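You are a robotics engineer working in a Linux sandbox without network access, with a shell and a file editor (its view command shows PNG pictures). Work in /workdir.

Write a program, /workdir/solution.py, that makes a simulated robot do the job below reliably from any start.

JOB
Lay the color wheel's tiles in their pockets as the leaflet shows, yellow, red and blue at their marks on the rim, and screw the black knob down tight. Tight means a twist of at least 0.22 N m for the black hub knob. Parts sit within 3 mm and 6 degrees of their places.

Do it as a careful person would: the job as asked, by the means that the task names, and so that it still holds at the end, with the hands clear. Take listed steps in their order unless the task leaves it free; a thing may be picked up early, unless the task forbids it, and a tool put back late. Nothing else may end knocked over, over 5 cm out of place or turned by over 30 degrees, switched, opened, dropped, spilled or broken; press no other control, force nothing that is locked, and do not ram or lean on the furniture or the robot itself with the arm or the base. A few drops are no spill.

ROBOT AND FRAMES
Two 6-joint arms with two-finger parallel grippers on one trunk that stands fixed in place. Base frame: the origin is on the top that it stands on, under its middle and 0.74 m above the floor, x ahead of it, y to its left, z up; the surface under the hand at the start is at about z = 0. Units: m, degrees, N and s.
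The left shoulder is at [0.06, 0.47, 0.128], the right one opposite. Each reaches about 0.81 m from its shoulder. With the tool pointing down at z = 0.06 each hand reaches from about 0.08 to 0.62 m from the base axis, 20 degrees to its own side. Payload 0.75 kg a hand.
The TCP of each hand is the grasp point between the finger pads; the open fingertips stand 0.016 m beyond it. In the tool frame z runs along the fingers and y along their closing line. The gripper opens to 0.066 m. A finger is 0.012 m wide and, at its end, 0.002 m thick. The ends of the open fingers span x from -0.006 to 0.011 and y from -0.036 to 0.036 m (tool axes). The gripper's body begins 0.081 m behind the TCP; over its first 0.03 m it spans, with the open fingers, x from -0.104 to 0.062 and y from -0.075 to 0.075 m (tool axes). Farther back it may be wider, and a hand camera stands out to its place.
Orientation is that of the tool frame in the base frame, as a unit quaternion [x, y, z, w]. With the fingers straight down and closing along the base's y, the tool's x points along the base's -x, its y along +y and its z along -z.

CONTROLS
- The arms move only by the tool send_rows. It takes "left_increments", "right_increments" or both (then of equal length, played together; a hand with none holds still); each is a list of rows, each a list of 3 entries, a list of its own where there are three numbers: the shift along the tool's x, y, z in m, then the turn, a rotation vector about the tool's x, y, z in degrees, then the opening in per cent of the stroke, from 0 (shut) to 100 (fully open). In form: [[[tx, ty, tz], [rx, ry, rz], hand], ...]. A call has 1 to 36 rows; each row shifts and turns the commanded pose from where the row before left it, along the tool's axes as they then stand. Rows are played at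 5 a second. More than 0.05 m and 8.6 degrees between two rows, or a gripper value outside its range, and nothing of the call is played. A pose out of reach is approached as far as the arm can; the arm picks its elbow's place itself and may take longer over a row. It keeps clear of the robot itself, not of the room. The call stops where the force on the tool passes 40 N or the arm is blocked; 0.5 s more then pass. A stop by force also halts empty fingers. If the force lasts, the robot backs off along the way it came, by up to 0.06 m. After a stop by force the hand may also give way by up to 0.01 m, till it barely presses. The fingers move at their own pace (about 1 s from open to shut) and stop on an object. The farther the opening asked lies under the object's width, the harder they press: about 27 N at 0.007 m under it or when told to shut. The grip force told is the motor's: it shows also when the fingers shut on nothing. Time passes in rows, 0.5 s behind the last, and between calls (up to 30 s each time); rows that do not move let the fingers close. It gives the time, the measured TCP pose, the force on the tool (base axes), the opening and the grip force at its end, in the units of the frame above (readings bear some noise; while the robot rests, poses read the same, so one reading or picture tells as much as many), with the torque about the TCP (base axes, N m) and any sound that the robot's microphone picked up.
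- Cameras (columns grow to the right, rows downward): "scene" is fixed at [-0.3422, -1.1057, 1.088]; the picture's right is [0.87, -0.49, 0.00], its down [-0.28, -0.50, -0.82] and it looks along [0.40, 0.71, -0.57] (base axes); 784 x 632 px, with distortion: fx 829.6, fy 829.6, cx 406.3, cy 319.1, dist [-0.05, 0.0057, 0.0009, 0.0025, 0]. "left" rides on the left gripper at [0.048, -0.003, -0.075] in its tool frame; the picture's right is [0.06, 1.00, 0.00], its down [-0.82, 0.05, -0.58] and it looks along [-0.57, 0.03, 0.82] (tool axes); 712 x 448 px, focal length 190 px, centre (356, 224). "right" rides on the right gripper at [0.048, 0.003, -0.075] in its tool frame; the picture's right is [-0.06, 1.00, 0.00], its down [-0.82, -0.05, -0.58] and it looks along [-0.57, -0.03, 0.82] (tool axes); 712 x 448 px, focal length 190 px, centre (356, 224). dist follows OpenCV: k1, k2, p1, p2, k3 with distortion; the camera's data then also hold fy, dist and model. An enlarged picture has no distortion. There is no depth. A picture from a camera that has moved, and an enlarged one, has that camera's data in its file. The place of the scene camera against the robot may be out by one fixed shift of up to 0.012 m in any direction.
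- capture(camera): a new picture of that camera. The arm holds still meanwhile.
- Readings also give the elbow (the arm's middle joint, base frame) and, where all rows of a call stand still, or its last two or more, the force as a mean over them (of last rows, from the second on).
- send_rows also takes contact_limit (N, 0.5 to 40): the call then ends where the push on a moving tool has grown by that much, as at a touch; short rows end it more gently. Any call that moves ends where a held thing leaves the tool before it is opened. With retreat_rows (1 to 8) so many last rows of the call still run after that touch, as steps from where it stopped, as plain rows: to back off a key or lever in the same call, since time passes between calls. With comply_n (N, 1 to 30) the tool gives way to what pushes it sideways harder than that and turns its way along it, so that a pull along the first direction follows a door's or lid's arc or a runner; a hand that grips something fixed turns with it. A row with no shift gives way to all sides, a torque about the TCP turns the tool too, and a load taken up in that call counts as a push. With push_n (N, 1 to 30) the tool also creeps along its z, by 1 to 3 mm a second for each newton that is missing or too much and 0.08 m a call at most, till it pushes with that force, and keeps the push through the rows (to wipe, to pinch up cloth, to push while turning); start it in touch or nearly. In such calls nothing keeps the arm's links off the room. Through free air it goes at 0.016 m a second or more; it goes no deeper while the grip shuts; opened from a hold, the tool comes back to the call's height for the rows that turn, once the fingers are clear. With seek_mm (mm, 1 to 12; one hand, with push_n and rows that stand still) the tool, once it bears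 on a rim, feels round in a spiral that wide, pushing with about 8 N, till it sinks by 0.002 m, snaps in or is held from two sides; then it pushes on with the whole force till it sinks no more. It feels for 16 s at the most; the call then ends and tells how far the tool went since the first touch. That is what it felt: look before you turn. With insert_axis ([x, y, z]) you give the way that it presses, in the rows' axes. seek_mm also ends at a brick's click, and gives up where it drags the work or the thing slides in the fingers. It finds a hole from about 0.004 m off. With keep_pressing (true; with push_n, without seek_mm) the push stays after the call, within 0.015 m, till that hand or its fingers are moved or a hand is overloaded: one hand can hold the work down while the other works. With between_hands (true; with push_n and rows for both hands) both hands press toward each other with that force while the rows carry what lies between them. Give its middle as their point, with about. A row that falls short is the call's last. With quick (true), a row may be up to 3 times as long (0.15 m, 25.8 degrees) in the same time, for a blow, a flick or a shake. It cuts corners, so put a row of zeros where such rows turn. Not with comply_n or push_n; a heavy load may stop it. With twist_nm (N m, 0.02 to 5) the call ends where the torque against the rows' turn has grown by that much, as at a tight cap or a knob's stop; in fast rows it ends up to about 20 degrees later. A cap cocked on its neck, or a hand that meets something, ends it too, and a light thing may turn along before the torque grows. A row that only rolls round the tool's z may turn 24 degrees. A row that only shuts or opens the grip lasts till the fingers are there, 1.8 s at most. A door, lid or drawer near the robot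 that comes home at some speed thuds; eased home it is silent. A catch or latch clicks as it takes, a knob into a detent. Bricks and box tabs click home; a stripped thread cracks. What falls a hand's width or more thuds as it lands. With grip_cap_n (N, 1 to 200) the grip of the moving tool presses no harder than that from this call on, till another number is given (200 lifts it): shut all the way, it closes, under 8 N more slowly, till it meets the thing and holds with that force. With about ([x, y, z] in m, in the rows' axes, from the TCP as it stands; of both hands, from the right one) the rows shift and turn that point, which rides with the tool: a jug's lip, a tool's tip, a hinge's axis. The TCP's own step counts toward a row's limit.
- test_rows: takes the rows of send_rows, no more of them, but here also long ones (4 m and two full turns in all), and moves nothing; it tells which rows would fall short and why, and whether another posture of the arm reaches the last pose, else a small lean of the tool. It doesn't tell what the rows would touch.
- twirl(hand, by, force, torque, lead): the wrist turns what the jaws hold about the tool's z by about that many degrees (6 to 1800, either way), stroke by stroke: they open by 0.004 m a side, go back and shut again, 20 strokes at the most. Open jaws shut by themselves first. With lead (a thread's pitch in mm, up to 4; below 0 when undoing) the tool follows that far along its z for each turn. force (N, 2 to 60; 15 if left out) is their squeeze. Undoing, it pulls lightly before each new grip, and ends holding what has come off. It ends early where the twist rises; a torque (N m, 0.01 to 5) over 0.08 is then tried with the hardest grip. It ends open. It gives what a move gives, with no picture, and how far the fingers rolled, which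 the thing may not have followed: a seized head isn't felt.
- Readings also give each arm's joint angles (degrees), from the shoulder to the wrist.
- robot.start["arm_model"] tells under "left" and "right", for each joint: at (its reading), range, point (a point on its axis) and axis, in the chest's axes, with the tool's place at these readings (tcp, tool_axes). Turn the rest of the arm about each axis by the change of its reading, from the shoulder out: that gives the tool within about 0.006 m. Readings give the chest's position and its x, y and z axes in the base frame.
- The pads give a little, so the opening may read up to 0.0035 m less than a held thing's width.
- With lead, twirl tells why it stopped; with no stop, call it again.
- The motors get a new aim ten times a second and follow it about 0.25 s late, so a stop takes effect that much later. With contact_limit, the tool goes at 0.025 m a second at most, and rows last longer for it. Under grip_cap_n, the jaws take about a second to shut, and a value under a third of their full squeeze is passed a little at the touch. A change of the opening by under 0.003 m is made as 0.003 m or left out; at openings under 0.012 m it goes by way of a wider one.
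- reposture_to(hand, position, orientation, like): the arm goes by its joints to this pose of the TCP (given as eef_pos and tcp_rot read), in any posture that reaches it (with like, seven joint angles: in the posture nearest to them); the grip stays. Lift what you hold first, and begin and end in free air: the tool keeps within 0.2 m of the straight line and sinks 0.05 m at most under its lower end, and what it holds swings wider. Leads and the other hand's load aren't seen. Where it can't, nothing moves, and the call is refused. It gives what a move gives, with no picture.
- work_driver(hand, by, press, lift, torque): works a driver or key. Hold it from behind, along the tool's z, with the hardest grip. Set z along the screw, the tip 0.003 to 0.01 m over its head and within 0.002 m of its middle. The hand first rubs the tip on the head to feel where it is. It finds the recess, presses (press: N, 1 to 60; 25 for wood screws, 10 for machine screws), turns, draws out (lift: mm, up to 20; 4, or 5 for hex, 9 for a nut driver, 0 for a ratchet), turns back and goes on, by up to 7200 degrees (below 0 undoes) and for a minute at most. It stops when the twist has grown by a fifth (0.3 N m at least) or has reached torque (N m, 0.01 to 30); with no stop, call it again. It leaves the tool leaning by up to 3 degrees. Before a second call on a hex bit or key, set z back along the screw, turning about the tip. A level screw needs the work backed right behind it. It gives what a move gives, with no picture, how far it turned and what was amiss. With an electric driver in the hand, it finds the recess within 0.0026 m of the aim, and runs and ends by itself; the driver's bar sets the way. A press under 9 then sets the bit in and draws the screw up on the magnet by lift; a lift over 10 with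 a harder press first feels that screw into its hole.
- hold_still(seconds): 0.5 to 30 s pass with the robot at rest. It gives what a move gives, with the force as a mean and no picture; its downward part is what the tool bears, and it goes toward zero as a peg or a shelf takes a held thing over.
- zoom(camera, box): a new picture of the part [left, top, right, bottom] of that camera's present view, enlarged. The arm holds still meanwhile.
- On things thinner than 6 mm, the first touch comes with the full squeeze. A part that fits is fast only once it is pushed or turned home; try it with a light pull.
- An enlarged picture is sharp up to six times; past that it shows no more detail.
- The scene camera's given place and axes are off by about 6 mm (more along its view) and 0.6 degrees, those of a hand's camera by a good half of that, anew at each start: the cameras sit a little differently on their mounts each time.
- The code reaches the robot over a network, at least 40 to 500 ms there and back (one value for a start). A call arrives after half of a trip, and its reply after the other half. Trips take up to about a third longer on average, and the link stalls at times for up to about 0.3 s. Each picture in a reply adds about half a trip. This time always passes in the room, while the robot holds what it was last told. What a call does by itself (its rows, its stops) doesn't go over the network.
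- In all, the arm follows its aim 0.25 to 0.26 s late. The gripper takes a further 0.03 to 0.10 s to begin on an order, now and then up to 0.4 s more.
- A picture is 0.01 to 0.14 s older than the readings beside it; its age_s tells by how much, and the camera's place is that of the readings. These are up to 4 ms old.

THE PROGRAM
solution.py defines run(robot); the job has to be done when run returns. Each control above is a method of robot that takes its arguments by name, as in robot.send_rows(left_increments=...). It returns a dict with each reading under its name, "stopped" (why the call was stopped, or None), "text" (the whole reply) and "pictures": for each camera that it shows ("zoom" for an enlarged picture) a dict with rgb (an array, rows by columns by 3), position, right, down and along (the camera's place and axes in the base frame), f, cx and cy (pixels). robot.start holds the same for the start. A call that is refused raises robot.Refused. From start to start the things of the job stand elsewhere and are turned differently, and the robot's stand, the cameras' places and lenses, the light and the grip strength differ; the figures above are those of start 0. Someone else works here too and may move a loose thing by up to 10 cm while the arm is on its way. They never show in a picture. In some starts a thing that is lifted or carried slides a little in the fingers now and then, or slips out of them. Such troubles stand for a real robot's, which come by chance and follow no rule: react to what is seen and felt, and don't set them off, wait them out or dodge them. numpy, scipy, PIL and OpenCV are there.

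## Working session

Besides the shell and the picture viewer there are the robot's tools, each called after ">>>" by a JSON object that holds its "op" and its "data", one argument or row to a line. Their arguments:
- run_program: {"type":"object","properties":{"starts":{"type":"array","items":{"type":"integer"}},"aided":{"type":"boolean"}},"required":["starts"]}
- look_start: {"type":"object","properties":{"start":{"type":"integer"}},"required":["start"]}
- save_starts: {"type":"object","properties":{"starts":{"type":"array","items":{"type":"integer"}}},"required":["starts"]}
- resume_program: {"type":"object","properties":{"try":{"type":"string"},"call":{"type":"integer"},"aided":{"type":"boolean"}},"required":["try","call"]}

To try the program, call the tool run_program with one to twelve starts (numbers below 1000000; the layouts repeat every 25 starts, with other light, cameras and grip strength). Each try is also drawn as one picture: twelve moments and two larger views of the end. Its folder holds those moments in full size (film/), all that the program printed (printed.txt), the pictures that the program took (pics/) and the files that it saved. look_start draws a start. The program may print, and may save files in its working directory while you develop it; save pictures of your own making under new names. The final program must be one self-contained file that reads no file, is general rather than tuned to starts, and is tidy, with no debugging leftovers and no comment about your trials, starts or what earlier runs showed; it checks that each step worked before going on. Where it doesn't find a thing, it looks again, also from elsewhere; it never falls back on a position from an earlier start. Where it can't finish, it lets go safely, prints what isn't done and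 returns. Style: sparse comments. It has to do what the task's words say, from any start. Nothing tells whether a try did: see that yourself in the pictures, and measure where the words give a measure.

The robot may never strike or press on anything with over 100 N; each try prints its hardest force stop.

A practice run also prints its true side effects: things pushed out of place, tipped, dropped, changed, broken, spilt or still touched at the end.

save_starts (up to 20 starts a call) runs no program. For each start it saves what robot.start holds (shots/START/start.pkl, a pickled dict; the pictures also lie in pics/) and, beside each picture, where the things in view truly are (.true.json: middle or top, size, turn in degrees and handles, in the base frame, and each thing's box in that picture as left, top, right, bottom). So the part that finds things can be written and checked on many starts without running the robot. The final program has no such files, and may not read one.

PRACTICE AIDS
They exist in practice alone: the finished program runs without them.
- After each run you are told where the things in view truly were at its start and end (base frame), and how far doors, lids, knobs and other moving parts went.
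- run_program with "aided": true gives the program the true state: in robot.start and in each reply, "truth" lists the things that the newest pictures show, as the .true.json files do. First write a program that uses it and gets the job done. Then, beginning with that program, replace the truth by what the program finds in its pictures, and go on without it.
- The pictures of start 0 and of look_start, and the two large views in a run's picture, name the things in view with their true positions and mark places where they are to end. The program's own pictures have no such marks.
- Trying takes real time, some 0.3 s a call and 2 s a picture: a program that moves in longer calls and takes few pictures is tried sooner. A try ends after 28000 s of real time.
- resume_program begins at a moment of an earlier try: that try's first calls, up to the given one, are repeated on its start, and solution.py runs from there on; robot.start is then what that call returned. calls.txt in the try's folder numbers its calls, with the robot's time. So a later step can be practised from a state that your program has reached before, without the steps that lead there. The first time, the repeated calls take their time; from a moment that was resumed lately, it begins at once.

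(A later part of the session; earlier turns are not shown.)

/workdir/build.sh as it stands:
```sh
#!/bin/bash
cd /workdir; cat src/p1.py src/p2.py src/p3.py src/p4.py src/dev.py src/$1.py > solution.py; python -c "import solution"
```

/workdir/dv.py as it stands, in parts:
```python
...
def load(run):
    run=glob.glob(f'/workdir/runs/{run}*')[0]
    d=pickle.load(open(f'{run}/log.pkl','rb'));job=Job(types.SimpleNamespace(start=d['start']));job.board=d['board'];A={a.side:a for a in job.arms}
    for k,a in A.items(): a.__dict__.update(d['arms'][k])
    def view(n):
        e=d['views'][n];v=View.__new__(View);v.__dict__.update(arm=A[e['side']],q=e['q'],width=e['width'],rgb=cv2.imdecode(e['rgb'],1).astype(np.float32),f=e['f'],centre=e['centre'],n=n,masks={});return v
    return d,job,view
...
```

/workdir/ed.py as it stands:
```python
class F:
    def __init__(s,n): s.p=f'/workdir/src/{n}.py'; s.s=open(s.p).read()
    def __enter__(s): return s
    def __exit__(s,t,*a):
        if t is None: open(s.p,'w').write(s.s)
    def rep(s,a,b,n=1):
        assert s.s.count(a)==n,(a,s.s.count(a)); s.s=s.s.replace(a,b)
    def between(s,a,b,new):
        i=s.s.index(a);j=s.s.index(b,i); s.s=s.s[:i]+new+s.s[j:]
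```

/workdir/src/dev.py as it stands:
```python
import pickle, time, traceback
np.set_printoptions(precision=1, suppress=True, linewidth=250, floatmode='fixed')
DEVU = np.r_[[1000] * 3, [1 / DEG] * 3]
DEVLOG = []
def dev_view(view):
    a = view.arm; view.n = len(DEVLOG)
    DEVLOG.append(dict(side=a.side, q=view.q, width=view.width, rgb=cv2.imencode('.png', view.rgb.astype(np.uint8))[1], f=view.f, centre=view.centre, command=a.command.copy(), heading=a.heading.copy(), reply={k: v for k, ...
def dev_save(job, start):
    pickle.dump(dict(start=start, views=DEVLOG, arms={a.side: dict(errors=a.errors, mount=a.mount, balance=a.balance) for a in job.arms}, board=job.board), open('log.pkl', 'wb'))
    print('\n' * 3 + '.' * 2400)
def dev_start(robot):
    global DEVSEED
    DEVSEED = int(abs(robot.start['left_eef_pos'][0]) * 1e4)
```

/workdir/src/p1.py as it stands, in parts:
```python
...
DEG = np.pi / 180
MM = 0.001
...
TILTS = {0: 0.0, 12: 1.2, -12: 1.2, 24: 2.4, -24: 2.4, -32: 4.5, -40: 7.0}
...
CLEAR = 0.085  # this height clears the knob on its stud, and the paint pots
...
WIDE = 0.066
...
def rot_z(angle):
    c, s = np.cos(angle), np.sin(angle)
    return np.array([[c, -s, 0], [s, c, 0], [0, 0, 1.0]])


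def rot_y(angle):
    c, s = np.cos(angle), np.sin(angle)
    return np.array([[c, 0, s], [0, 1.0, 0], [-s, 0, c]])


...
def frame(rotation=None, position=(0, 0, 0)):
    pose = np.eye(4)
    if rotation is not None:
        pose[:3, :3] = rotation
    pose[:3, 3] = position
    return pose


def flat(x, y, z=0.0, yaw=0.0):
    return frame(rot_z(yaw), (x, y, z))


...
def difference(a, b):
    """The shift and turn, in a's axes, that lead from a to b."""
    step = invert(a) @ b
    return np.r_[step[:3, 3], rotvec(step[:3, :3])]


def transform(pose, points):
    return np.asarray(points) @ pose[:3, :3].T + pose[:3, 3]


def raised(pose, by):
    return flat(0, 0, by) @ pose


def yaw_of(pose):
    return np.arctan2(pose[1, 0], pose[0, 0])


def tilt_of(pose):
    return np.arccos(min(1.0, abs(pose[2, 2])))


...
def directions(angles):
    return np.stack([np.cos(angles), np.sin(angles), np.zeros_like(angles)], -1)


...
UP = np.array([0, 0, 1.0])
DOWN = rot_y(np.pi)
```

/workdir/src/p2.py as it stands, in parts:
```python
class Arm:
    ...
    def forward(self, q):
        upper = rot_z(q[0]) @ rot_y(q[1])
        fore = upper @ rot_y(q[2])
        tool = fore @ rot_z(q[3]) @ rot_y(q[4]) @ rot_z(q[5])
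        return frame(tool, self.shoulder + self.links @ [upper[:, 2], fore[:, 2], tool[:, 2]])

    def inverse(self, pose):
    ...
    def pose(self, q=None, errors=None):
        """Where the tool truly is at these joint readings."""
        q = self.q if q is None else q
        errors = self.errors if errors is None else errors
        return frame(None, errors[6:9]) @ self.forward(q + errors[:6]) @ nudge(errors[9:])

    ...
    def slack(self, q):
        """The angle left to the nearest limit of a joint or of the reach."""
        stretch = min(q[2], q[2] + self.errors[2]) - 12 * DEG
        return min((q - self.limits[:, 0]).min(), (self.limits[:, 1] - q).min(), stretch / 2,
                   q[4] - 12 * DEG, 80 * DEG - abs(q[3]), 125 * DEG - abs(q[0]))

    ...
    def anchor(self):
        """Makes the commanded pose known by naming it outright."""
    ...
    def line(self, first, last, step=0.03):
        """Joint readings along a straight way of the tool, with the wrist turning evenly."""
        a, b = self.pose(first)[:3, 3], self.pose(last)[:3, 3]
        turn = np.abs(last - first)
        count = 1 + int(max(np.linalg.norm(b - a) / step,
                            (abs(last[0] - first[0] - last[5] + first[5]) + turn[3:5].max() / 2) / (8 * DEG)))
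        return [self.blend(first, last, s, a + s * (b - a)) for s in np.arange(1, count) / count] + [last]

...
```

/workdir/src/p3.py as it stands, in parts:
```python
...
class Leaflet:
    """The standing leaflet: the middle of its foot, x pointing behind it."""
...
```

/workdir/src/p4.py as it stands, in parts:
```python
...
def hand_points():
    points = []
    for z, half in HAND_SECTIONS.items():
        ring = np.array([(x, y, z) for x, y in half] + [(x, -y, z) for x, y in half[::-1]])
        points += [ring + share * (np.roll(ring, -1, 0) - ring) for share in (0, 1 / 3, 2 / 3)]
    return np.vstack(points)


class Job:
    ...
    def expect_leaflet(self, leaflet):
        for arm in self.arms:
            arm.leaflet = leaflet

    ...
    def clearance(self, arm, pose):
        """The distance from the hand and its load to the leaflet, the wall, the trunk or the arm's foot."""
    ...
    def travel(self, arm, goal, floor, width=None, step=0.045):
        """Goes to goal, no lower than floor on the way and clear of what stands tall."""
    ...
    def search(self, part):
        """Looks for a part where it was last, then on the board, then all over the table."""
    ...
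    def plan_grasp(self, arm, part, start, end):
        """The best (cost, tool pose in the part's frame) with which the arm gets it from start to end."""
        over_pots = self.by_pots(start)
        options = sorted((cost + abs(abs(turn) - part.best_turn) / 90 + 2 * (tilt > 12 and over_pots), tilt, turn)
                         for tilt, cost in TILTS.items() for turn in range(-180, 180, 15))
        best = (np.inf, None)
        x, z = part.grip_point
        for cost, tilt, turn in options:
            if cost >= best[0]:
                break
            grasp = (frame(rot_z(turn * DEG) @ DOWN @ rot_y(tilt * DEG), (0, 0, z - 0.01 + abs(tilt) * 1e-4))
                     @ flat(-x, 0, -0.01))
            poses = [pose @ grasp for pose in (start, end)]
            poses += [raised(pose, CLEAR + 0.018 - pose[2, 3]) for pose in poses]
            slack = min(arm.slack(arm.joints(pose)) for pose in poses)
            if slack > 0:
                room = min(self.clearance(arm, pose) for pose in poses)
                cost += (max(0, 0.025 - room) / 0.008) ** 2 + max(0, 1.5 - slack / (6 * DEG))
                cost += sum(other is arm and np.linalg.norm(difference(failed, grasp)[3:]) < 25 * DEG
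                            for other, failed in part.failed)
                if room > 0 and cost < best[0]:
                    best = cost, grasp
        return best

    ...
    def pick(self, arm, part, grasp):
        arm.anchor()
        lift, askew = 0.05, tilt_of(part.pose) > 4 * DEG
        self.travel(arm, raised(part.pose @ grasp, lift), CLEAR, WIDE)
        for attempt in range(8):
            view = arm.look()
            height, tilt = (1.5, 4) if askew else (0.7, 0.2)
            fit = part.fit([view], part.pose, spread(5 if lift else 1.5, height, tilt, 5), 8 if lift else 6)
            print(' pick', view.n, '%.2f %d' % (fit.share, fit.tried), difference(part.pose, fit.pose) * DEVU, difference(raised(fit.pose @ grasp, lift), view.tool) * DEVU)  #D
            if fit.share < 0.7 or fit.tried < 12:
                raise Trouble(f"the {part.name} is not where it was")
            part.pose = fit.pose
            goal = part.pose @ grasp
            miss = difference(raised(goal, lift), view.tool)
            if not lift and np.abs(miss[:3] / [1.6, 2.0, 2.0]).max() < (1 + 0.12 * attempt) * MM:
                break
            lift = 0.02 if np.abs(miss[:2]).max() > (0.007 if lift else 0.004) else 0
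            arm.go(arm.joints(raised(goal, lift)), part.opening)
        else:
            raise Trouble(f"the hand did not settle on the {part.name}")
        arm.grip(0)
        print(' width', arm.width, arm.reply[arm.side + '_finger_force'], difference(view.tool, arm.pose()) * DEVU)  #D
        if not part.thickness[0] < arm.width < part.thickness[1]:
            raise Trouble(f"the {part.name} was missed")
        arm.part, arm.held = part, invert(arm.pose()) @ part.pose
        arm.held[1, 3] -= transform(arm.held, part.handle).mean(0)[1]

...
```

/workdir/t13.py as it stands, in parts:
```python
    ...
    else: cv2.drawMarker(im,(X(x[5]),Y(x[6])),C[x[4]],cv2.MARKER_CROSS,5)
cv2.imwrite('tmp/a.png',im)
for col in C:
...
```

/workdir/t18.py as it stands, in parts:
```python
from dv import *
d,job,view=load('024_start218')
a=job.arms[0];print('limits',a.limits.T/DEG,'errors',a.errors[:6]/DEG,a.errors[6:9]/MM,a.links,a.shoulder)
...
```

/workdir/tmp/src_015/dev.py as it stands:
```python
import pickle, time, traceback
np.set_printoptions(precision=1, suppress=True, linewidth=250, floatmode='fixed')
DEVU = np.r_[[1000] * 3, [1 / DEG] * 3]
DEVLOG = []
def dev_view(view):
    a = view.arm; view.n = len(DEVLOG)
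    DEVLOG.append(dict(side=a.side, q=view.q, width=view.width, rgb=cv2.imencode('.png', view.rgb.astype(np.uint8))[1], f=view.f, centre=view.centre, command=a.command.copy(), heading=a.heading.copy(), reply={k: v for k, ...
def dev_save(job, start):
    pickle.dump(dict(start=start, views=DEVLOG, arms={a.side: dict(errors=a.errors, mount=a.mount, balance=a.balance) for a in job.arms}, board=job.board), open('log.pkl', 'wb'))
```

>>> {"op": "run_program", "data": {
  "starts": [1]
}}

```text
start 1: the program ran to its end; ended at 108 s after 703 calls; force stops 0; side effects: none; picture: runs/025_start1/film.png
truly, at the start (base frame, m): round wheel board middle [0.319, 0.159, 0.023], turned -90.0 degrees; light yellow tile middle [0.141, 0.359, 0.012], turned 154.0 degrees; light orange tile middle [0.241, -0.019, 0.012], turned -155.0 degrees; light red tile middle [0.075, -0.14, 0.012], turned 4.0 degrees; light purple tile middle [0.115, 0.212, 0.012], turned -82.0 degrees; light blue tile middle [0.138, -0.076, 0.012], turned 7.0 degrees; light green tile middle [0.188, 0.447, 0.012], turned -126.0 degrees; bright yellow tile middle [0.365, 0.358, 0.012], turned -95.0 degrees; bright orange tile middle [0.446, -0.062, 0.012], turned -90.0 degrees; bright red tile middle [0.272, 0.361, 0.012], turned -100.0 degrees; bright purple tile middle [0.328, -0.042, 0.012], turned -97.0 degrees; bright blue tile middle [0.433, 0.36, 0.012], turned -87.0 degrees; bright green tile middle [0.385, -0.043, 0.012], turned -91.0 degrees; dark yellow tile middle [0.375, -0.174, 0.012], turned -90.0 degrees; dark orange tile middle [0.287, 0.482, 0.012], turned -85.0 degrees; dark red tile middle [0.555, 0.432, 0.012], turned 44.0 degrees
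truly, at the end (base frame, m): round wheel board middle [0.319, 0.159, 0.023], turned -90.0 degrees; light yellow tile middle [0.141, 0.359, 0.012], turned 154.0 degrees; light orange tile middle [0.241, -0.019, 0.012], turned -155.0 degrees; light red tile middle [0.075, -0.14, 0.012], turned 4.0 degrees; light purple tile middle [0.115, 0.212, 0.012], turned -82.0 degrees; light blue tile middle [0.138, -0.076, 0.012], turned 7.0 degrees; light green tile middle [0.188, 0.447, 0.012], turned -126.0 degrees; bright yellow tile middle [0.365, 0.358, 0.012], turned -95.0 degrees; bright orange tile middle [0.446, -0.062, 0.012], turned -90.0 degrees; bright red tile middle [0.272, 0.361, 0.012], turned -100.0 degrees; bright purple tile middle [0.328, -0.042, 0.012], turned -97.0 degrees; bright blue tile middle [0.433, 0.36, 0.012], turned -87.0 degrees; bright green tile middle [0.385, -0.043, 0.012], turned -91.0 degrees; dark yellow tile middle [0.375, -0.174, 0.012], turned -90.0 degrees; dark orange tile middle [0.287, 0.482, 0.012], turned -85.0 degrees; dark red tile middle [0.555, 0.432, 0.012], turned 44.0 degrees
[ 57.3 -26.4 109.4  -0.0  96.9  64.0] every row is in reach
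[ 57.3 -29.8 116.6   0.0  93.2 -16.9] every row is in reach
[  42.9  -15.5  120.3    6.7  114.7 -111.9] every row is in reach
[ 37.8 -16.5 129.0  12.4  88.3  10.9] every row is in reach
[ 57.3 -33.6 143.6  -0.0  70.0   5.0] left hand would fall short: row 1 (row 1: the arm would meet the robot's body; short by 0.015 m and 0.0 degrees; no clear posture reaches the last pose from here)
```

```bash
cd /workdir && ./build.sh x0 && cat > t19.py <<'E'
from dv import *
import re
d,job,view=load('024_start218');a=job.arms[0]
out=pickle.load(open('runs/025_start1/self.pkl','rb'))
hit=np.array(["robot's body" in t for _,_,t in out]);print(len(out),hit.sum(),collections.Counter(re.sub(r'[\d.]+','#',t) for _,_,t in out))
H=hand_points()
def feats(q,P):
    pts=transform(P,H);up=rot_z(q[0])@rot_y(q[1])
    t=np.clip((pts-a.shoulder)@up[:,2],0,a.links[0]);du=np.linalg.norm(pts-a.shoulder-t[:,None]*up[:,2],axis=1)
    foot=np.linalg.norm((pts-a.shoulder)[:,:2],axis=1)
    return du.min(),foot.min(),*H[du.argmin()]
X=np.array([feats(q,P) for q,P,_ in out])/MM;Q=np.array([q for q,_,_ in out])/DEG
for lo in range(0,200,10):
    m=(X[:,0]>=lo)&(X[:,0]<lo+10)
    if m.any(): print(lo,m.sum(),hit[m].sum())
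for k in np.argsort(-X[:,0]):
    if hit[k] and X[k,0]>75: print(X[k],Q[k],out[k][1][2,3]/MM,out[k][2][70:110])
E
python t19.py | head -70
```

```text
700 117 Counter({'every row is in reach': 578, "left hand would fall short: row # (row #: the arm would meet the robot's body; short by # m and # degrees; no clear posture reaches the last pose from here)": 88, "left hand would fall short: row # (row #: the arm would meet the robot's body; short by # m and # degrees; no clear posture reaches the last pose from here; it does with the tool turned by [-#, #, #] degrees about the base axes)": 14, "left hand would fall short: row # (row #: the arm would meet the robot's body; short by # m and # degrees; no clear posture reaches the last pose from here; it does with the tool turned by [-#, #, -#] degrees about the base axes)": 8, 'left hand would fall short: row # (row #: joint # at its end (# is at the shoulder); short by # m and # degrees; another posture of the arm reaches the last pose)': 5, "left hand would fall short: row # (row #: the arm would meet the robot's body; short by # m and # degrees; no clear posture reaches the last pose from here; it does with the tool turned by [-#, -#, #] degrees about the base axes)": 4, "left hand would fall short: row # (row #: the arm would meet the robot's body; short by # m and # degrees; no clear posture reaches the last pose from here; it does with the tool turned by [#, -#, #] degrees about the base axes)": 1, "left hand would fall short: row # (row #: the arm would meet the robot's body; short by # m and # degrees; no clear posture reaches the last pose from here; it does with the tool turned by [#, #, -#] degrees about the base axes)": 1, "left hand would fall short: row # (row #: the arm would meet the robot's body; short by #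 m and # degrees; no clear posture reaches the last pose from here; it does with the tool turned by [#, -#, -#] degrees about the base axes)": 1})
10 1 1
20 6 6
30 15 14
40 21 19
50 18 17
60 26 17
70 39 14
80 44 18
90 42 7
100 42 1
110 58 3
120 69 0
130 49 0
140 51 0
150 79 0
160 55 0
170 43 0
180 29 0
190 11 0
[112.9 114.6 -10.0  60.0 -50.0] [  45.9   10.7  127.9    7.6   80.9 -106.2] 50.48791023560481 's body; short by 0.022 m and 13.0 degre
[111.8 112.5 -10.0 -60.0 -50.0] [ 67.3  11.0 128.5  -6.5  80.2 100.4] 47.23757963097674 's body; short by 0.027 m and 16.0 degre
[111.1 106.8  62.0  -8.3 -81.0] [ 33.8  -0.3 129.8  14.0  88.4 -17.5] 90.11799979240212 's body; short by 0.018 m and 5.0 degree
[109.4 108.3 -40.0  75.0 -81.0] [  55.4   -1.5  129.4    1.5   76.0 -104.2] 66.94275409240254 's body; short by 0.004 m and 3.0 degree
[ 98.7 101.8  30.0 -60.0 -50.0] [ 53.3   6.0 127.7   2.4  86.2  53.9] 71.90504583401645 's body; short by 0.028 m and 13.0 degre
[ 98.1  95.0  30.0 -60.0 -50.0] [ 71.9  11.5 132.7  -8.7  75.3  94.6] 31.647176813988548 's body; short by 0.044 m and 20.0 degre
[ 97.8  91.2 -13.3 -75.0 -81.0] [ 60.4 -12.5 134.2  -2.4  70.1  97.7] 73.73866890761221 's body; short by 0.005 m and 4.0 degree
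[ 97.2  99.5  40.0 -75.0 -81.0] [ 74.0   9.9 130.6 -10.6  78.5  76.4] 44.772172007166176 's body; short by 0.028 m and 11.0 degre
[ 95.8  95.6  40.0  75.0 -81.0] [ 38.5   2.3 136.1  16.6  61.9 -88.2] 27.176325611125076 's body; short by 0.007 m and 3.0 degree
[ 92.6  89.5  30.0 -60.0 -50.0] [ 37.9  -9.3 134.2  13.6  75.7  24.0] 75.80859343414978 's body; short by 0.016 m and 6.0 degree
[ 90.5  89.6  40.0 -75.0 -81.0] [ 61.4  -8.3 137.8  -3.4  62.1  46.6] 44.36188444268463 's body; short by 0.009 m and 2.0 degree
[  89.5   88.2 -104.0  -25.0  -81.0] [ 52.7  -0.8 126.8   2.6  93.9 148.5] 104.52965228419181 's body; short by 0.004 m and 3.0 degree
[ 88.4  81.7 -40.0  75.0 -81.0] [  34.5  -10.4  135.4   16.6   73.9 -121.9] 74.42351860521397 's body; short by 0.015 m and 10.0 degre
[ 88.1  88.0  40.0 -75.0 -81.0] [ 72.1   0.1 137.4 -10.9  64.9  92.8] 30.349144330736497 's body; short by 0.03 m and 13.0 degree
[ 87.7  81.9  40.0  75.0 -81.0] [ 54.9 -12.8 135.6   1.8  69.1 -77.7] 68.46227982737503 's body; short by 0.01 m and 5.0 degrees
[ 87.5  87.2 -40.0  75.0 -81.0] [  51.9   -6.3  137.2    4.8   60.4 -124.0] 40.23867943303501 's body; short by 0.01 m and 8.0 degrees
[ 87.5  83.7  10.0  60.0 -50.0] [  40.0   -9.9  134.4   11.3   77.2 -102.1] 76.81329549243542 's body; short by 0.02 m and 11.0 degree
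[ 86.0  85.7  30.0 -60.0 -50.0] [ 34.6  -1.2 132.5  11.8  87.3  18.8] 82.82471640868484 's body; short by 0.042 m and 16.0 degre
[ 84.7  76.8  30.0  60.0 -50.0] [ 68.4   7.9 135.7  -5.4  76.1 -29.5] 36.324405744262116 's body; short by 0.045 m and 13.0 degre
[ 84.0  70.7  54.7  41.7 -81.0] [ 59.4   3.9 136.1  -0.9  80.0 -27.0] 50.293317229346336 's body; short by 0.043 m and 10.0 degre
[ 83.4  83.1 -40.0  75.0 -81.0] [  57.3  -12.8  141.1    0.0   51.7 -114.4] 40.564543567365085 's body; short by 0.006 m and 5.0 degree
[ 83.3  81.5  40.0  75.0 -81.0] [ 77.9  -5.4 136.9 -15.4  68.7 -53.1] 51.24618337305699 's body; short by 0.016 m and 9.0 degree
[ 82.8  83.9  30.0 -60.0 -50.0] [ 66.6   5.0 132.5  -4.9  82.3  80.9] 58.62191507931902 's body; short by 0.051 m and 23.0 degre
[ 81.3  80.4  40.0  75.0 -81.0] [ 57.3 -12.8 142.4   0.0  50.4 -70.7] 35.22593341913155 's body; short by 0.012 m and 6.0 degree
[ 81.0  80.8  40.0 -75.0 -81.0] [ 42.3   2.2 138.3  11.3  62.0  49.2] 20.022089328799005 's body; short by 0.035 m and 15.0 degre
[ 80.9  71.5 -40.0 -75.0 -81.0] [ 63.3 -15.7 135.6  -4.4  71.4 124.9] 77.63627177964021 's body; short by 0.009 m and 8.0 degree
[  80.7   84.6 -104.0   25.0  -81.0] [ 33.9   3.2 128.9  15.5  85.4 173.0] 79.23713058466383 's body; short by 0.014 m and 15.0 degre
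[ 80.4  79.2  62.0 -25.0 -81.0] [ 20.2   6.3 140.4  21.0  70.1  -5.6] 28.271892436072086 's body; short by 0.047 m and 15.0 degre
[ 80.2  73.6  40.0  75.0 -81.0] [ 72.1  -8.9 134.7  -9.5  76.7 -50.9] 72.46432396315355 's body; short by 0.023 m and 11.0 degre
[ 79.1  70.1 -40.0  75.0 -81.0] [  57.3  -24.0  138.3    0.0   65.7 -103.5] 84.12003354204931 's body; short by 0.004 m and 3.0 degree
[ 78.6  76.5 -13.3 -75.0 -81.0] [ 70.0 -15.2 139.9 -10.2  63.6 108.1] 57.28728865868679 's body; short by 0.017 m and 10.0 degre
[ 78.0  64.1 -30.0 -60.0 -50.0] [ 56.8 -21.3 134.9   0.3  78.4 101.3] 97.3553116688253 's body; short by 0.005 m and 3.0 degree
[ 77.9  77.3 -40.0 -75.0 -81.0] [ 57.3 -13.5 142.4  -0.0  51.0 119.1] 37.094818390585274 's body; short by 0.015 m and 13.0 degre
[77.4 72.2 12.0  6.7  0.0] [ 28.6  -8.7 134.7  11.9  92.4 -39.1] 101.11507981175905 's body; short by 0.042 m and 9.0 degree
[ 76.8  71.6  13.3  75.0 -81.0] [ 44.4 -18.3 139.1   9.5  67.6 -97.3] 69.35715412104709 's body; short by 0.019 m and 10.0 degre
[ 75.0  72.0  13.3  75.0 -81.0] [ 57.3 -14.7 146.1   0.0  48.6 -84.8] 25.88043276136652 's body; short by 0.032 m and 16.0 degre
```

```bash
cd /workdir && cat > t20.py <<'E'
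from dv import *
import re
d,job,view=load('024_start218');a=job.arms[0]
out=pickle.load(open('runs/025_start1/self.pkl','rb'))
out=[o for o in out if 'joint' not in o[2]]
hit=np.array(["robot's body" in t for _,_,t in out])
short=np.array([float(re.search(r'short by ([\d.]+)',t)[1]) if h else 0 for (_,_,t),h in zip(out,hit)])
Q=np.array([q for q,_,_ in out])
H=hand_points()
W=np.array([(transform(P,H)-a.shoulder)@rot_z(q[0]) for q,P,_ in out])
def err(f):
    o=np.argsort(f);h=hit[o];e=np.cumsum(~h)+(h.sum()-np.cumsum(h));k=e.argmin();return e[k],f[o][k]/MM,f[hit].max()/MM,(f[~hit]<f[hit].max()).sum()
res=[]
for sel,name in ((slice(None),'all'),(H[:,2]>-.06,'fingers'),(H[:,2]>-.1,'low'),(H[:,2]<-.06,'body')):
  for x in np.arange(-.06,.061,.02):
    for z in np.arange(-.12,.2,.02):
        f=np.linalg.norm(W[:,sel]-[x,0,z],axis=2).min(1);res.append((*err(f),name,x/MM,z/MM))
for r in sorted(res)[:10]: print(r)
# fingers' tcp / wrist
T=np.array([(P[:3,3]-a.shoulder)@rot_z(q[0]) for q,P,_ in out]);Z=np.array([P[:3,2]@rot_z(q[0]) for q,P,_ in out])
res=[]
for back in np.arange(-.02,.2,.01):
  for x in np.arange(-.06,.061,.02):
    for z in np.arange(-.12,.2,.01):
        f=np.linalg.norm(T-back*Z-[x,0,z],axis=1);res.append((*err(f),back/MM,x/MM,z/MM))
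for r in sorted(res)[:5]: print(r)
E
python t20.py
```

```text
(np.int64(19), np.float64(57.322892279882566), np.float64(70.15717557873195), np.int64(43), 'fingers', np.float64(60.00000000000002), np.float64(-59.999999999999986))
(np.int64(21), np.float64(68.27226565619618), np.float64(87.03306192245113), np.int64(55), 'fingers', np.float64(60.00000000000002), np.float64(-79.99999999999999))
(np.int64(21), np.float64(68.27226565619618), np.float64(87.03306192245113), np.int64(57), 'all', np.float64(60.00000000000002), np.float64(-79.99999999999999))
(np.int64(21), np.float64(68.27226565619618), np.float64(87.03306192245113), np.int64(57), 'low', np.float64(60.00000000000002), np.float64(-79.99999999999999))
(np.int64(21), np.float64(97.41868415728672), np.float64(113.23557205298158), np.int64(47), 'fingers', np.float64(20.000000000000018), np.float64(-79.99999999999999))
(np.int64(22), np.float64(57.322892279882566), np.float64(70.15717557873195), np.int64(45), 'all', np.float64(60.00000000000002), np.float64(-59.999999999999986))
(np.int64(22), np.float64(57.322892279882566), np.float64(70.15717557873195), np.int64(45), 'low', np.float64(60.00000000000002), np.float64(-59.999999999999986))
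(np.int64(22), np.float64(73.57929442621622), np.float64(89.85053311668537), np.int64(55), 'fingers', np.float64(40.00000000000002), np.float64(-59.999999999999986))
(np.int64(22), np.float64(80.1296069737841), np.float64(94.27906849686391), np.int64(37), 'fingers', np.float64(40.00000000000002), np.float64(-79.99999999999999))
(np.int64(22), np.float64(95.01722335893459), np.float64(109.13104165990023), np.int64(49), 'fingers', np.float64(40.00000000000002), np.float64(-99.99999999999999))
(np.int64(26), np.float64(115.56763567130893), np.float64(128.6102779983331), np.int64(46), np.float64(60.0), np.float64(60.00000000000002), np.float64(-60.00000000000002))
(np.int64(26), np.float64(123.36993432013863), np.float64(134.14925552133042), np.int64(49), np.float64(9.999999999999998), np.float64(40.00000000000002), np.float64(-110.0))
(np.int64(26), np.float64(134.4602130976019), np.float64(143.56238123629112), np.int64(41), np.float64(50.0), np.float64(40.00000000000002), np.float64(-80.00000000000001))
(np.int64(26), np.float64(136.42225022268607), np.float64(146.81398866201457), np.int64(43), np.float64(60.0), np.float64(40.00000000000002), np.float64(-70.00000000000001))
(np.int64(26), np.float64(152.75167632850741), np.float64(160.912510499201), np.int64(47), np.float64(20.0), np.float64(20.000000000000018), np.float64(-120.0))
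```

```bash
cd /workdir && cat > src/x6.py <<'E'
def run(robot):
    job = Job(robot); arm = job.arms[0]; arm.anchor()
    job.board = flat(0.4, 0.2)
    rnd = np.random.default_rng(2); out = []
    def test(goal, o):
        step = difference(arm.forward(arm.command), goal)
        try:
            return robot.test_rows(left_increments=[[step[:3].tolist(), (step[3:] / DEG).tolist(), o]])['text']
        except robot.Refused as e:
            return 'REFUSED ' + str(e)
    for a, width in ((1.0, WIDE), (-1.0, WIDE), (0.0, WIDE), (0.0, 0.012)):
        job.travel(arm, frame(rot_z(a) @ DOWN, arm.shoulder * [1, 1, 0] + 0.26 * directions(np.array(a)) + 0.14 * UP), 0.11, width)
        arm.anchor()
        n = 0
        while n < 600:
            r = rnd.uniform(0.10, 0.19); z = rnd.uniform(0.025, 0.15); tilt = rnd.choice(list(TILTS)); turn = rnd.uniform(-180, 180)
            R = rot_z(a + turn * DEG) @ DOWN @ rot_y(tilt * DEG)
            goal = frame(R, arm.shoulder * [1, 1, 0] + r * directions(np.array(a)) + z * UP)
            q = arm.inverse(goal)
            if arm.slack(q) < 0 or job.clearance(arm, goal) < -0.015: continue
            t = test(goal, arm.opening); n += 1
            out.append((q, goal, t, a, width, r, z, tilt, turn))
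    pickle.dump(out, open('self.pkl', 'wb'))
E
./build.sh x6
```

```text
(no output)
```

>>> {"op": "run_program", "data": {
  "starts": [3]
}}

```text
start 3: the program ran to its end; ended at 901 s after 2409 calls; force stops 0; side effects: none; picture: runs/026_start3/film.png
truly, at the start (base frame, m): round wheel board middle [0.356, 0.148, 0.023], turned -94.0 degrees; light yellow tile middle [0.227, 0.515, 0.012], turned 100.0 degrees; light orange tile middle [0.175, -0.012, 0.012], turned -97.0 degrees; light red tile middle [0.089, -0.088, 0.012], turned 86.0 degrees; light purple tile middle [0.286, 0.335, 0.012], turned 98.0 degrees; light blue tile middle [0.286, -0.089, 0.012], turned -101.0 degrees; light green tile middle [0.261, 0.442, 0.012], turned -137.0 degrees; bright yellow tile middle [0.413, 0.354, 0.012], turned -108.0 degrees; bright orange tile middle [0.479, -0.067, 0.012], turned -89.0 degrees; bright red tile middle [0.342, 0.352, 0.012], turned -90.0 degrees; bright purple tile middle [0.361, -0.058, 0.012], turned -80.0 degrees; bright blue tile middle [0.484, 0.352, 0.012], turned -100.0 degrees; bright green tile middle [0.419, -0.058, 0.012], turned -90.0 degrees; dark yellow tile middle [0.439, -0.203, 0.012], turned -94.0 degrees; dark orange tile middle [0.36, 0.481, 0.012], turned -87.0 degrees; dark red tile middle [0.599, 0.425, 0.012], turned 20.0 degrees
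truly, at the end (base frame, m): round wheel board middle [0.356, 0.148, 0.023], turned -94.0 degrees; light yellow tile middle [0.227, 0.515, 0.012], turned 100.0 degrees; light orange tile middle [0.175, -0.012, 0.012], turned -97.0 degrees; light red tile middle [0.089, -0.088, 0.012], turned 86.0 degrees; light purple tile middle [0.286, 0.335, 0.012], turned 98.0 degrees; light blue tile middle [0.286, -0.089, 0.012], turned -101.0 degrees; light green tile middle [0.261, 0.442, 0.012], turned -137.0 degrees; bright yellow tile middle [0.413, 0.354, 0.012], turned -108.0 degrees; bright orange tile middle [0.479, -0.067, 0.012], turned -89.0 degrees; bright red tile middle [0.342, 0.352, 0.012], turned -90.0 degrees; bright purple tile middle [0.361, -0.058, 0.012], turned -80.0 degrees; bright blue tile middle [0.484, 0.352, 0.012], turned -100.0 degrees; bright green tile middle [0.419, -0.058, 0.012], turned -90.0 degrees; dark yellow tile middle [0.439, -0.203, 0.012], turned -94.0 degrees; dark orange tile middle [0.36, 0.481, 0.012], turned -87.0 degrees; dark red tile middle [0.599, 0.425, 0.012], turned 20.0 degrees
```

```bash
cd /workdir && ./build.sh x0 && cat > t21.py <<'E'
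from dv import *
import re
d,job,view=load('024_start218');a=job.arms[0]
out=pickle.load(open('runs/026_start3/self.pkl','rb'))
out=[o for o in out if 'joint' not in o[2]]
hit=np.array(["robot's body" in o[2] for o in out])
A=np.array([o[3:] for o in out]);Q=np.array([o[0] for o in out])
im=np.full((1000,1400,3),255,np.uint8)
for row,(aa,w) in enumerate(((1,WIDE),(-1,WIDE),(0,WIDE),(0,.012))):
    m=(A[:,0]==aa)&(A[:,1]==w);print(aa,w,m.sum(),hit[m].sum())
for col,t in enumerate(sorted(TILTS)):
    m=A[:,4]==t;print(t,m.sum(),hit[m].sum(),'hit r max',A[m&hit,2].max() if (m&hit).any() else 0,'free r min',A[m&~hit,2].min())
H=hand_points()
W=np.array([(transform(o[1],H)-a.shoulder)@rot_z(o[0][0]) for o in out])
def err(f,m):
    f=f[m];hh=hit[m];o=np.argsort(f);h=hh[o];e=np.cumsum(~h)+(h.sum()-np.cumsum(h));k=e.argmin();return int(e[k]),round(f[o][k]/MM),round(f[hh].max()/MM),int((f[~hh]<f[hh].max()).sum())
for m in (A[:,1]==WIDE,A[:,1]<WIDE):
  res=[]
  for sel,name in ((slice(None),'all'),(H[:,2]>-.06,'fingers'),(H[:,2]>-.1,'low'),(H[:,2]<-.06,'body')):
    for x in np.arange(-.02,.101,.02):
      for z in np.arange(-.12,.2,.02):
        f=np.linalg.norm(W[:,sel]-[x,0,z],axis=2).min(1);res.append((*err(f,m),name,round(x/MM),round(z/MM)))
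  print(sorted(res)[:5]);print(sorted(res,key=lambda r:r[3])[:5])
for k,o in enumerate(out):
    col=sorted(TILTS).index(o[7]);x=int(col*200+(o[5]-.1)/.09*190);
    c=(0,0,255) if hit[k] else (0,160,0)
    cv2.circle(im,(x,int(330-(o[6]-.025)/.125*320)),2,c,-1)
    cv2.circle(im,(x,int(660-(o[8]+180)/360*320)),2,c,-1)
    cv2.circle(im,(int(col*200+(o[8]+180)/360*190),int(990-(o[6]-.025)/.125*320)),2,c,-1)
for col,t in enumerate(sorted(TILTS)): cv2.putText(im,str(t),(col*200,20),0,.6,(0,0,0),2);cv2.line(im,(col*200-4,0),(col*200-4,1000),(0,0,0))
cv2.imwrite('tmp/a.png',im)
E
python t21.py
```

```text
1 0.066 600 107
-1 0.066 600 108
0 0.066 600 113
0 0.012 600 27
-40 358 88 hit r max 0.18640036140709623 free r min 0.10452553215258462
-32 324 38 hit r max 0.18286496437243194 free r min 0.11703285634746229
-24 291 40 hit r max 0.18406789319448003 free r min 0.13195888543783307
-12 313 23 hit r max 0.1703058957376702 free r min 0.14104041245798044
0 331 24 hit r max 0.1669609150983714 free r min 0.13307585600273958
12 380 57 hit r max 0.1724300915793145 free r min 0.11589186718060943
24 403 85 hit r max 0.1804508086912447 free r min 0.10192398601883348
[(107, 114, 133, 320, 'fingers', 0, -80), (108, 139, 159, 328, 'fingers', -20, -100), (110, 125, 142, 324, 'fingers', 0, -100), (112, 96, 115, 293, 'fingers', 20, -80), (113, 133, 151, 347, 'fingers', -20, -80)]
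[(116, 84, 99, 287, 'fingers', 40, -80), (112, 96, 115, 293, 'fingers', 20, -80), (133, 80, 99, 302, 'all', 40, -80), (133, 80, 99, 302, 'low', 40, -80), (115, 74, 90, 309, 'fingers', 40, -60)]
[(15, 94, 121, 79, 'fingers', 20, -120), (16, 46, 67, 61, 'fingers', 60, -80), (16, 94, 121, 80, 'all', 20, -120), (16, 94, 121, 80, 'low', 20, -120), (16, 111, 135, 70, 'fingers', 0, -120)]
[(18, 123, 139, 55, 'fingers', -20, -100), (17, 65, 80, 55, 'fingers', 40, -80), (18, 23, 40, 56, 'all', 80, -60), (18, 23, 40, 56, 'low', 80, -60), (17, 104, 122, 57, 'fingers', 0, -100)]
```

View /workdir/tmp/a.png

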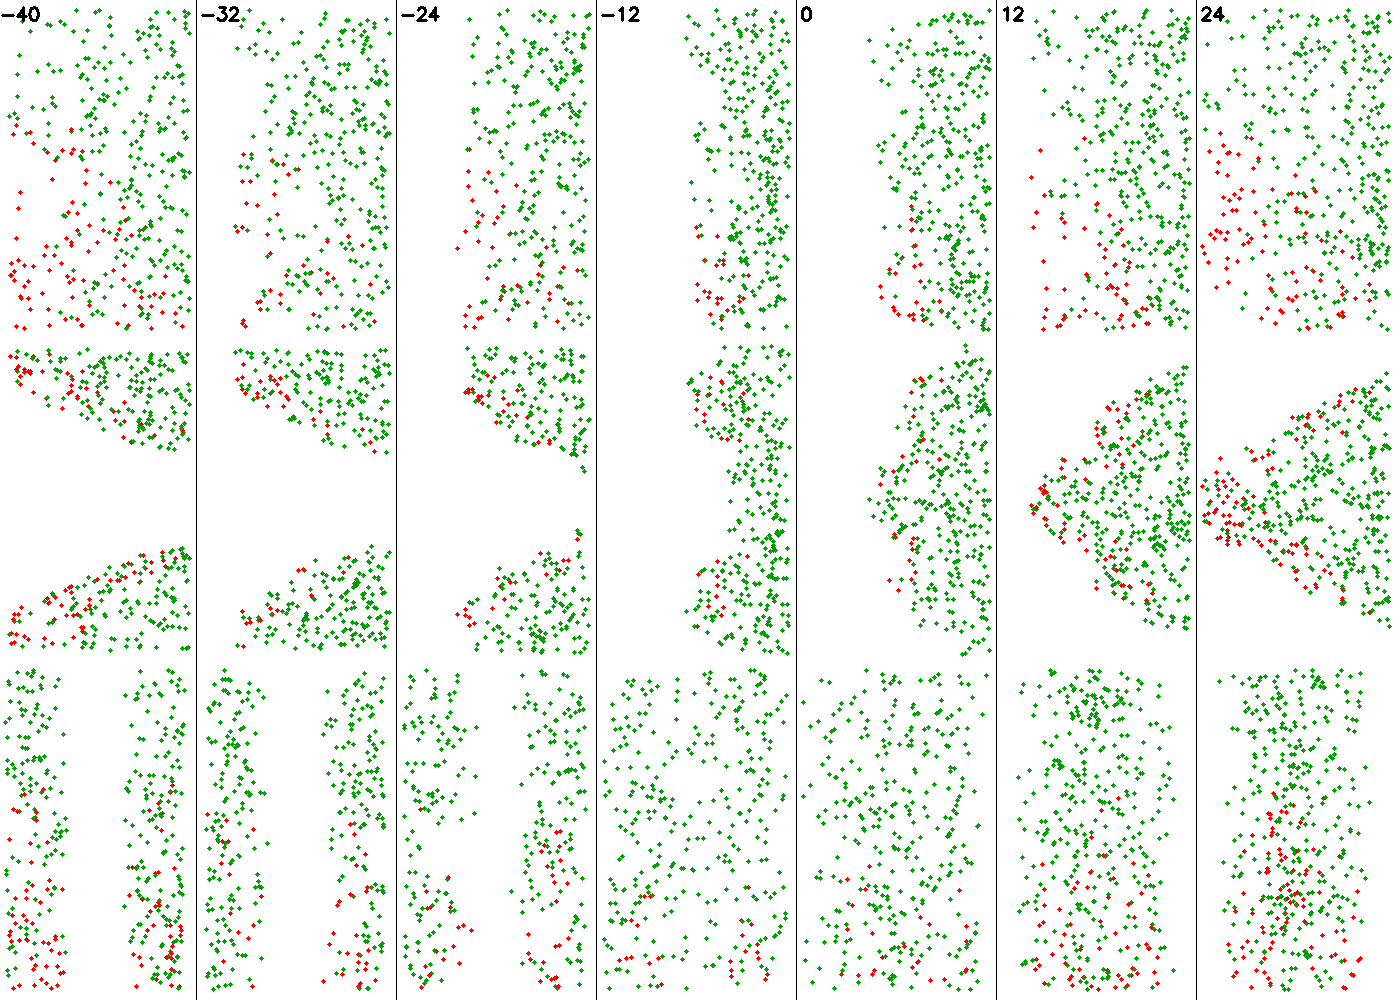

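```bash
cd /workdir && sed -i 's/for a, width in .*/for a, width in ((1.0, 0.030), (1.0, 0.024), (1.0, 0.046)):/; s/rnd.uniform(0.025, 0.15)/rnd.uniform(0.025, 0.11)/; s/rnd.uniform(0.10, 0.19)/rnd.uniform(0.10, 0.2)/; s/< -0.015: continue/< 0: continue/' src/x6.py && ./build.sh x6
```

```text
(no output)
```

>>> {"op": "run_program", "data": {
  "starts": [3]
}}

```text
start 3: the program ran to its end; ended at 673 s after 1807 calls; force stops 0; side effects: none; picture: runs/027_start3/film.png
truly, at the start (base frame, m): round wheel board middle [0.356, 0.148, 0.023], turned -94.0 degrees; light yellow tile middle [0.227, 0.515, 0.012], turned 100.0 degrees; light orange tile middle [0.175, -0.012, 0.012], turned -97.0 degrees; light red tile middle [0.089, -0.088, 0.012], turned 86.0 degrees; light purple tile middle [0.286, 0.335, 0.012], turned 98.0 degrees; light blue tile middle [0.286, -0.089, 0.012], turned -101.0 degrees; light green tile middle [0.261, 0.442, 0.012], turned -137.0 degrees; bright yellow tile middle [0.413, 0.354, 0.012], turned -108.0 degrees; bright orange tile middle [0.479, -0.067, 0.012], turned -89.0 degrees; bright red tile middle [0.342, 0.352, 0.012], turned -90.0 degrees; bright purple tile middle [0.361, -0.058, 0.012], turned -80.0 degrees; bright blue tile middle [0.484, 0.352, 0.012], turned -100.0 degrees; bright green tile middle [0.419, -0.058, 0.012], turned -90.0 degrees; dark yellow tile middle [0.439, -0.203, 0.012], turned -94.0 degrees; dark orange tile middle [0.36, 0.481, 0.012], turned -87.0 degrees; dark red tile middle [0.599, 0.425, 0.012], turned 20.0 degrees
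truly, at the end (base frame, m): round wheel board middle [0.356, 0.148, 0.023], turned -94.0 degrees; light yellow tile middle [0.227, 0.515, 0.012], turned 100.0 degrees; light orange tile middle [0.175, -0.012, 0.012], turned -97.0 degrees; light red tile middle [0.089, -0.088, 0.012], turned 86.0 degrees; light purple tile middle [0.286, 0.335, 0.012], turned 98.0 degrees; light blue tile middle [0.286, -0.089, 0.012], turned -101.0 degrees; light green tile middle [0.261, 0.442, 0.012], turned -137.0 degrees; bright yellow tile middle [0.413, 0.354, 0.012], turned -108.0 degrees; bright orange tile middle [0.479, -0.067, 0.012], turned -89.0 degrees; bright red tile middle [0.342, 0.352, 0.012], turned -90.0 degrees; bright purple tile middle [0.361, -0.058, 0.012], turned -80.0 degrees; bright blue tile middle [0.484, 0.352, 0.012], turned -100.0 degrees; bright green tile middle [0.419, -0.058, 0.012], turned -90.0 degrees; dark yellow tile middle [0.439, -0.203, 0.012], turned -94.0 degrees; dark orange tile middle [0.36, 0.481, 0.012], turned -87.0 degrees; dark red tile middle [0.599, 0.425, 0.012], turned 20.0 degrees
```

```bash
cd /workdir && ./build.sh x0 && cat > t22.py <<'E'
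from dv import *
import re
d,job,view=load('024_start218');a=job.arms[0];job.expect_leaflet(Leaflet(flat(2,0),1))
out=pickle.load(open('runs/026_start3/self.pkl','rb'))+pickle.load(open('runs/027_start3/self.pkl','rb'))
out=[o for o in out if 'joint' not in o[2] and o[6]<.11]
hit=np.array(["robot's body" in o[2] for o in out])
A=np.array([o[3:] for o in out]);C=np.array([job.clearance(a,o[1]) for o in out])/MM
for w in sorted(set(A[:,1])):
    m=A[:,1]==w;print(w,' '.join('%d:%d/%d'%(lo,hit[k].sum(),k.sum()) for lo in range(0,70,5) for k in [m&(C>=lo)&(C<lo+5)]))
pickle.dump(out,open('tmp/self_all.pkl','wb'))
m=(A[:,1]==.03)&hit
for k in np.where(m)[0][np.argsort(-C[m])][:25]: print('%.0f'%C[k],A[k,2:]*[1000,1000,1,1],re.search(r'short by [\d.]+',out[k][2])[0])
E
python t22.py
```

```text
0.012 0:4/36 5:0/36 10:2/27 15:0/40 20:0/24 25:0/21 30:0/20 35:0/11 40:0/10 45:0/5 50:0/9 55:0/3 60:0/2 65:0/6
0.024 0:7/52 5:5/54 10:6/62 15:3/73 20:0/63 25:0/61 30:0/53 35:0/38 40:0/29 45:0/29 50:0/24 55:0/15 60:0/13 65:0/11
0.03 0:7/77 5:5/68 10:4/61 15:3/54 20:0/65 25:0/48 30:0/50 35:0/36 40:0/36 45:0/26 50:0/25 55:0/12 60:0/21 65:0/7
0.046 0:17/86 5:6/67 10:9/67 15:5/55 20:1/50 25:2/64 30:1/50 35:0/29 40:0/31 45:0/26 50:0/14 55:0/15 60:0/9 65:0/12
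0.066 0:47/119 5:34/106 10:24/121 15:18/111 20:3/76 25:0/74 30:0/64 35:0/36 40:0/51 45:0/37 50:0/25 55:0/15 60:0/8 65:0/6
18 [125.7  48.2  24.0  -9.0] short by 0.007
17 [123.8  87.5  24.0  -0.5] short by 0.005
16 [122.8  47.6  24.0   2.2] short by 0.007
14 [181.2  34.4 -40.0  72.1] short by 0.007
13 [140.6  27.7 -40.0 116.4] short by 0.009
11 [136.9  36.1  24.0 -45.8] short by 0.012
10 [118.3  94.0  24.0  -8.8] short by 0.012
7 [ 127.4   85.2  -40.0 -137.3] short by 0.003
6 [121.6  62.2  24.0 -28.5] short by 0.017
6 [144.6  52.1  12.0 -39.7] short by 0.004
5 [ 123.3   44.9  -40.0 -155.6] short by 0.004
5 [128.2  67.9  24.0 -43.5] short by 0.013
4 [130.8  70.6  24.0 -47.1] short by 0.011
3 [116.9  56.7  24.0  22.6] short by 0.012
3 [130.3  25.9  12.0  -6.0] short by 0.006
2 [119.7  93.5 -40.0 156.4] short by 0.011
2 [117.7  41.8 -40.0 161.7] short by 0.019
2 [132.4  28.0  24.0 -51.0] short by 0.021
1 [159.8  29.2   0.0 -43.6] short by 0.004
```

```bash
cd /workdir && cat > e1.py <<'E'
from ed import *
with F('p4') as f:
    f.rep('''        self.travel(arm, raised(part.pose @ grasp, lift), CLEAR, WIDE)
''','''        above = raised(part.pose @ grasp, lift)
        self.travel(arm, above, CLEAR, WIDE if self.clearance(arm, above) > 0.035 else part.opening)
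''')
    f.rep('''                cost += sum(other is arm and np.linalg.norm(difference(failed, grasp)[3:]) < 25 * DEG
                            for other, failed in part.failed)''','''                cost += 1.5 * sum(other is arm and np.linalg.norm(difference(failed, grasp)[3:]) < 40 * DEG
                                  for other, failed in part.failed)''')
E
python e1.py && ./build.sh x0 && cat > t23.py <<'E'
from dv import *
import io,contextlib
d,job,view=load('024_start218');a=job.arms[0];job.expect_leaflet(Leaflet(flat(.5,.2),.212,29*DEG))
t=[t for t in job.tiles if t.name=='light yellow tile'][0]
for r in (.10,.11,.12,.129,.14,.16):
  for yaw in (31,100,180,-90):
    t.failed=[];t.pose=flat(*(a.shoulder+r*directions(np.array(1.0)))[:2],0,yaw*DEG);s=[]
    for k in range(4):
        c,g=job.plan_grasp(a,t,t.pose,job.board@t.pocket)
        if g is None: s.append('none');break
        s.append('%.1f turn %.0f tilt %.0f room %.0f'%(c,yaw_of(g@frame(DOWN))/DEG,np.sign(-g[2,0])*tilt_of(g)/DEG,job.clearance(a,t.pose@g)/MM));t.failed.append((a,g))
    print(r,yaw,' | '.join(s))
E
python t23.py
```

```text
0.1 31 none
0.1 100 12.2 turn -45 tilt -24 room 0 | 13.7 turn -45 tilt -24 room 0 | 15.2 turn -45 tilt -24 room 0 | 16.7 turn -45 tilt -24 room 0
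0.1 180 13.1 turn -120 tilt -24 room 0 | 14.6 turn -120 tilt -24 room 0 | 16.1 turn -120 tilt -24 room 0 | 17.6 turn -120 tilt -24 room 0
0.1 -90 13.4 turn 150 tilt -24 room 0 | 14.9 turn 150 tilt -24 room 0 | 16.4 turn 150 tilt -24 room 0 | 17.9 turn 150 tilt -24 room 0
0.11 31 6.0 turn 30 tilt -24 room 10 | 7.5 turn 30 tilt -24 room 10 | 9.0 turn 30 tilt -24 room 10 | 10.5 turn 30 tilt -24 room 10
0.11 100 6.0 turn -45 tilt -24 room 10 | 7.5 turn -45 tilt -24 room 10 | 9.0 turn -45 tilt -24 room 10 | 10.5 turn -45 tilt -24 room 10
0.11 180 6.9 turn -120 tilt -24 room 10 | 8.4 turn -120 tilt -24 room 10 | 9.9 turn -120 tilt -24 room 10 | 11.4 turn -120 tilt -24 room 10
0.11 -90 7.2 turn 150 tilt -24 room 10 | 8.7 turn 150 tilt -24 room 10 | 10.2 turn 150 tilt -24 room 10 | 11.7 turn 150 tilt -24 room 10
0.12 31 2.8 turn 30 tilt -24 room 20 | 4.3 turn 30 tilt -24 room 20 | 5.8 turn 30 tilt -24 room 20 | 7.3 turn 30 tilt -24 room 20
0.12 100 2.9 turn -45 tilt -24 room 20 | 4.4 turn -45 tilt -24 room 20 | 5.9 turn -45 tilt -24 room 20 | 7.4 turn -45 tilt -24 room 20
0.12 180 3.8 turn -120 tilt -24 room 20 | 5.3 turn -120 tilt -24 room 20 | 6.8 turn -120 tilt -24 room 20 | 8.3 turn -120 tilt -24 room 20
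0.12 -90 4.1 turn 150 tilt -24 room 20 | 5.6 turn 150 tilt -24 room 20 | 7.1 turn 150 tilt -24 room 20 | 8.6 turn 150 tilt -24 room 20
0.129 31 2.4 turn 30 tilt -24 room 29 | 3.9 turn 30 tilt -24 room 29 | 4.5 turn -15 tilt -24 room 14 | 5.4 turn 30 tilt -24 room 29
0.129 100 2.4 turn -30 tilt -24 room 26 | 3.4 turn -75 tilt -24 room 19 | 3.9 turn -30 tilt -24 room 26 | 4.9 turn -75 tilt -24 room 19
0.129 180 3.3 turn -105 tilt -24 room 24 | 4.0 turn -150 tilt -24 room 21 | 4.8 turn -105 tilt -24 room 24 | 5.5 turn -150 tilt -24 room 21
0.129 -90 3.7 turn 120 tilt -24 room 21 | 3.9 turn 165 tilt -24 room 24 | 5.2 turn 120 tilt -24 room 21 | 5.4 turn 165 tilt -24 room 24
0.14 31 2.0 turn 30 tilt -12 room 18 | 2.6 turn -15 tilt -24 room 24 | 3.5 turn 30 tilt -12 room 18 | 3.8 turn 75 tilt -24 room 17
0.14 100 2.1 turn -45 tilt -12 room 18 | 2.8 turn 0 tilt -24 room 23 | 3.6 turn -45 tilt -12 room 18 | 3.7 turn -90 tilt -24 room 19
0.14 180 3.0 turn -120 tilt -12 room 18 | 3.6 turn -75 tilt -24 room 18 | 3.9 turn -165 tilt -24 room 23 | 4.5 turn -120 tilt -12 room 18
0.14 -90 3.3 turn 105 tilt -24 room 23 | 3.7 turn 150 tilt -24 room 40 | 4.6 turn -165 tilt -24 room 18 | 4.8 turn 105 tilt -24 room 23
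0.16 31 0.8 turn 30 tilt 0 room 18 | 1.4 turn -15 tilt -12 room 24 | 2.3 turn 30 tilt 0 room 18 | 2.9 turn -15 tilt -12 room 24
0.16 100 1.0 turn -45 tilt 0 room 18 | 1.6 turn 0 tilt -12 room 23 | 2.5 turn -45 tilt 0 room 18 | 2.7 turn -90 tilt -12 room 18
0.16 180 1.8 turn -120 tilt 0 room 18 | 2.6 turn -75 tilt -12 room 17 | 2.8 turn -165 tilt -12 room 23 | 3.3 turn -120 tilt 0 room 18
0.16 -90 2.1 turn 105 tilt -12 room 23 | 2.7 turn 165 tilt -12 room 33 | 3.2 turn 15 tilt 24 room 18 | 3.6 turn 105 tilt -12 room 23
```

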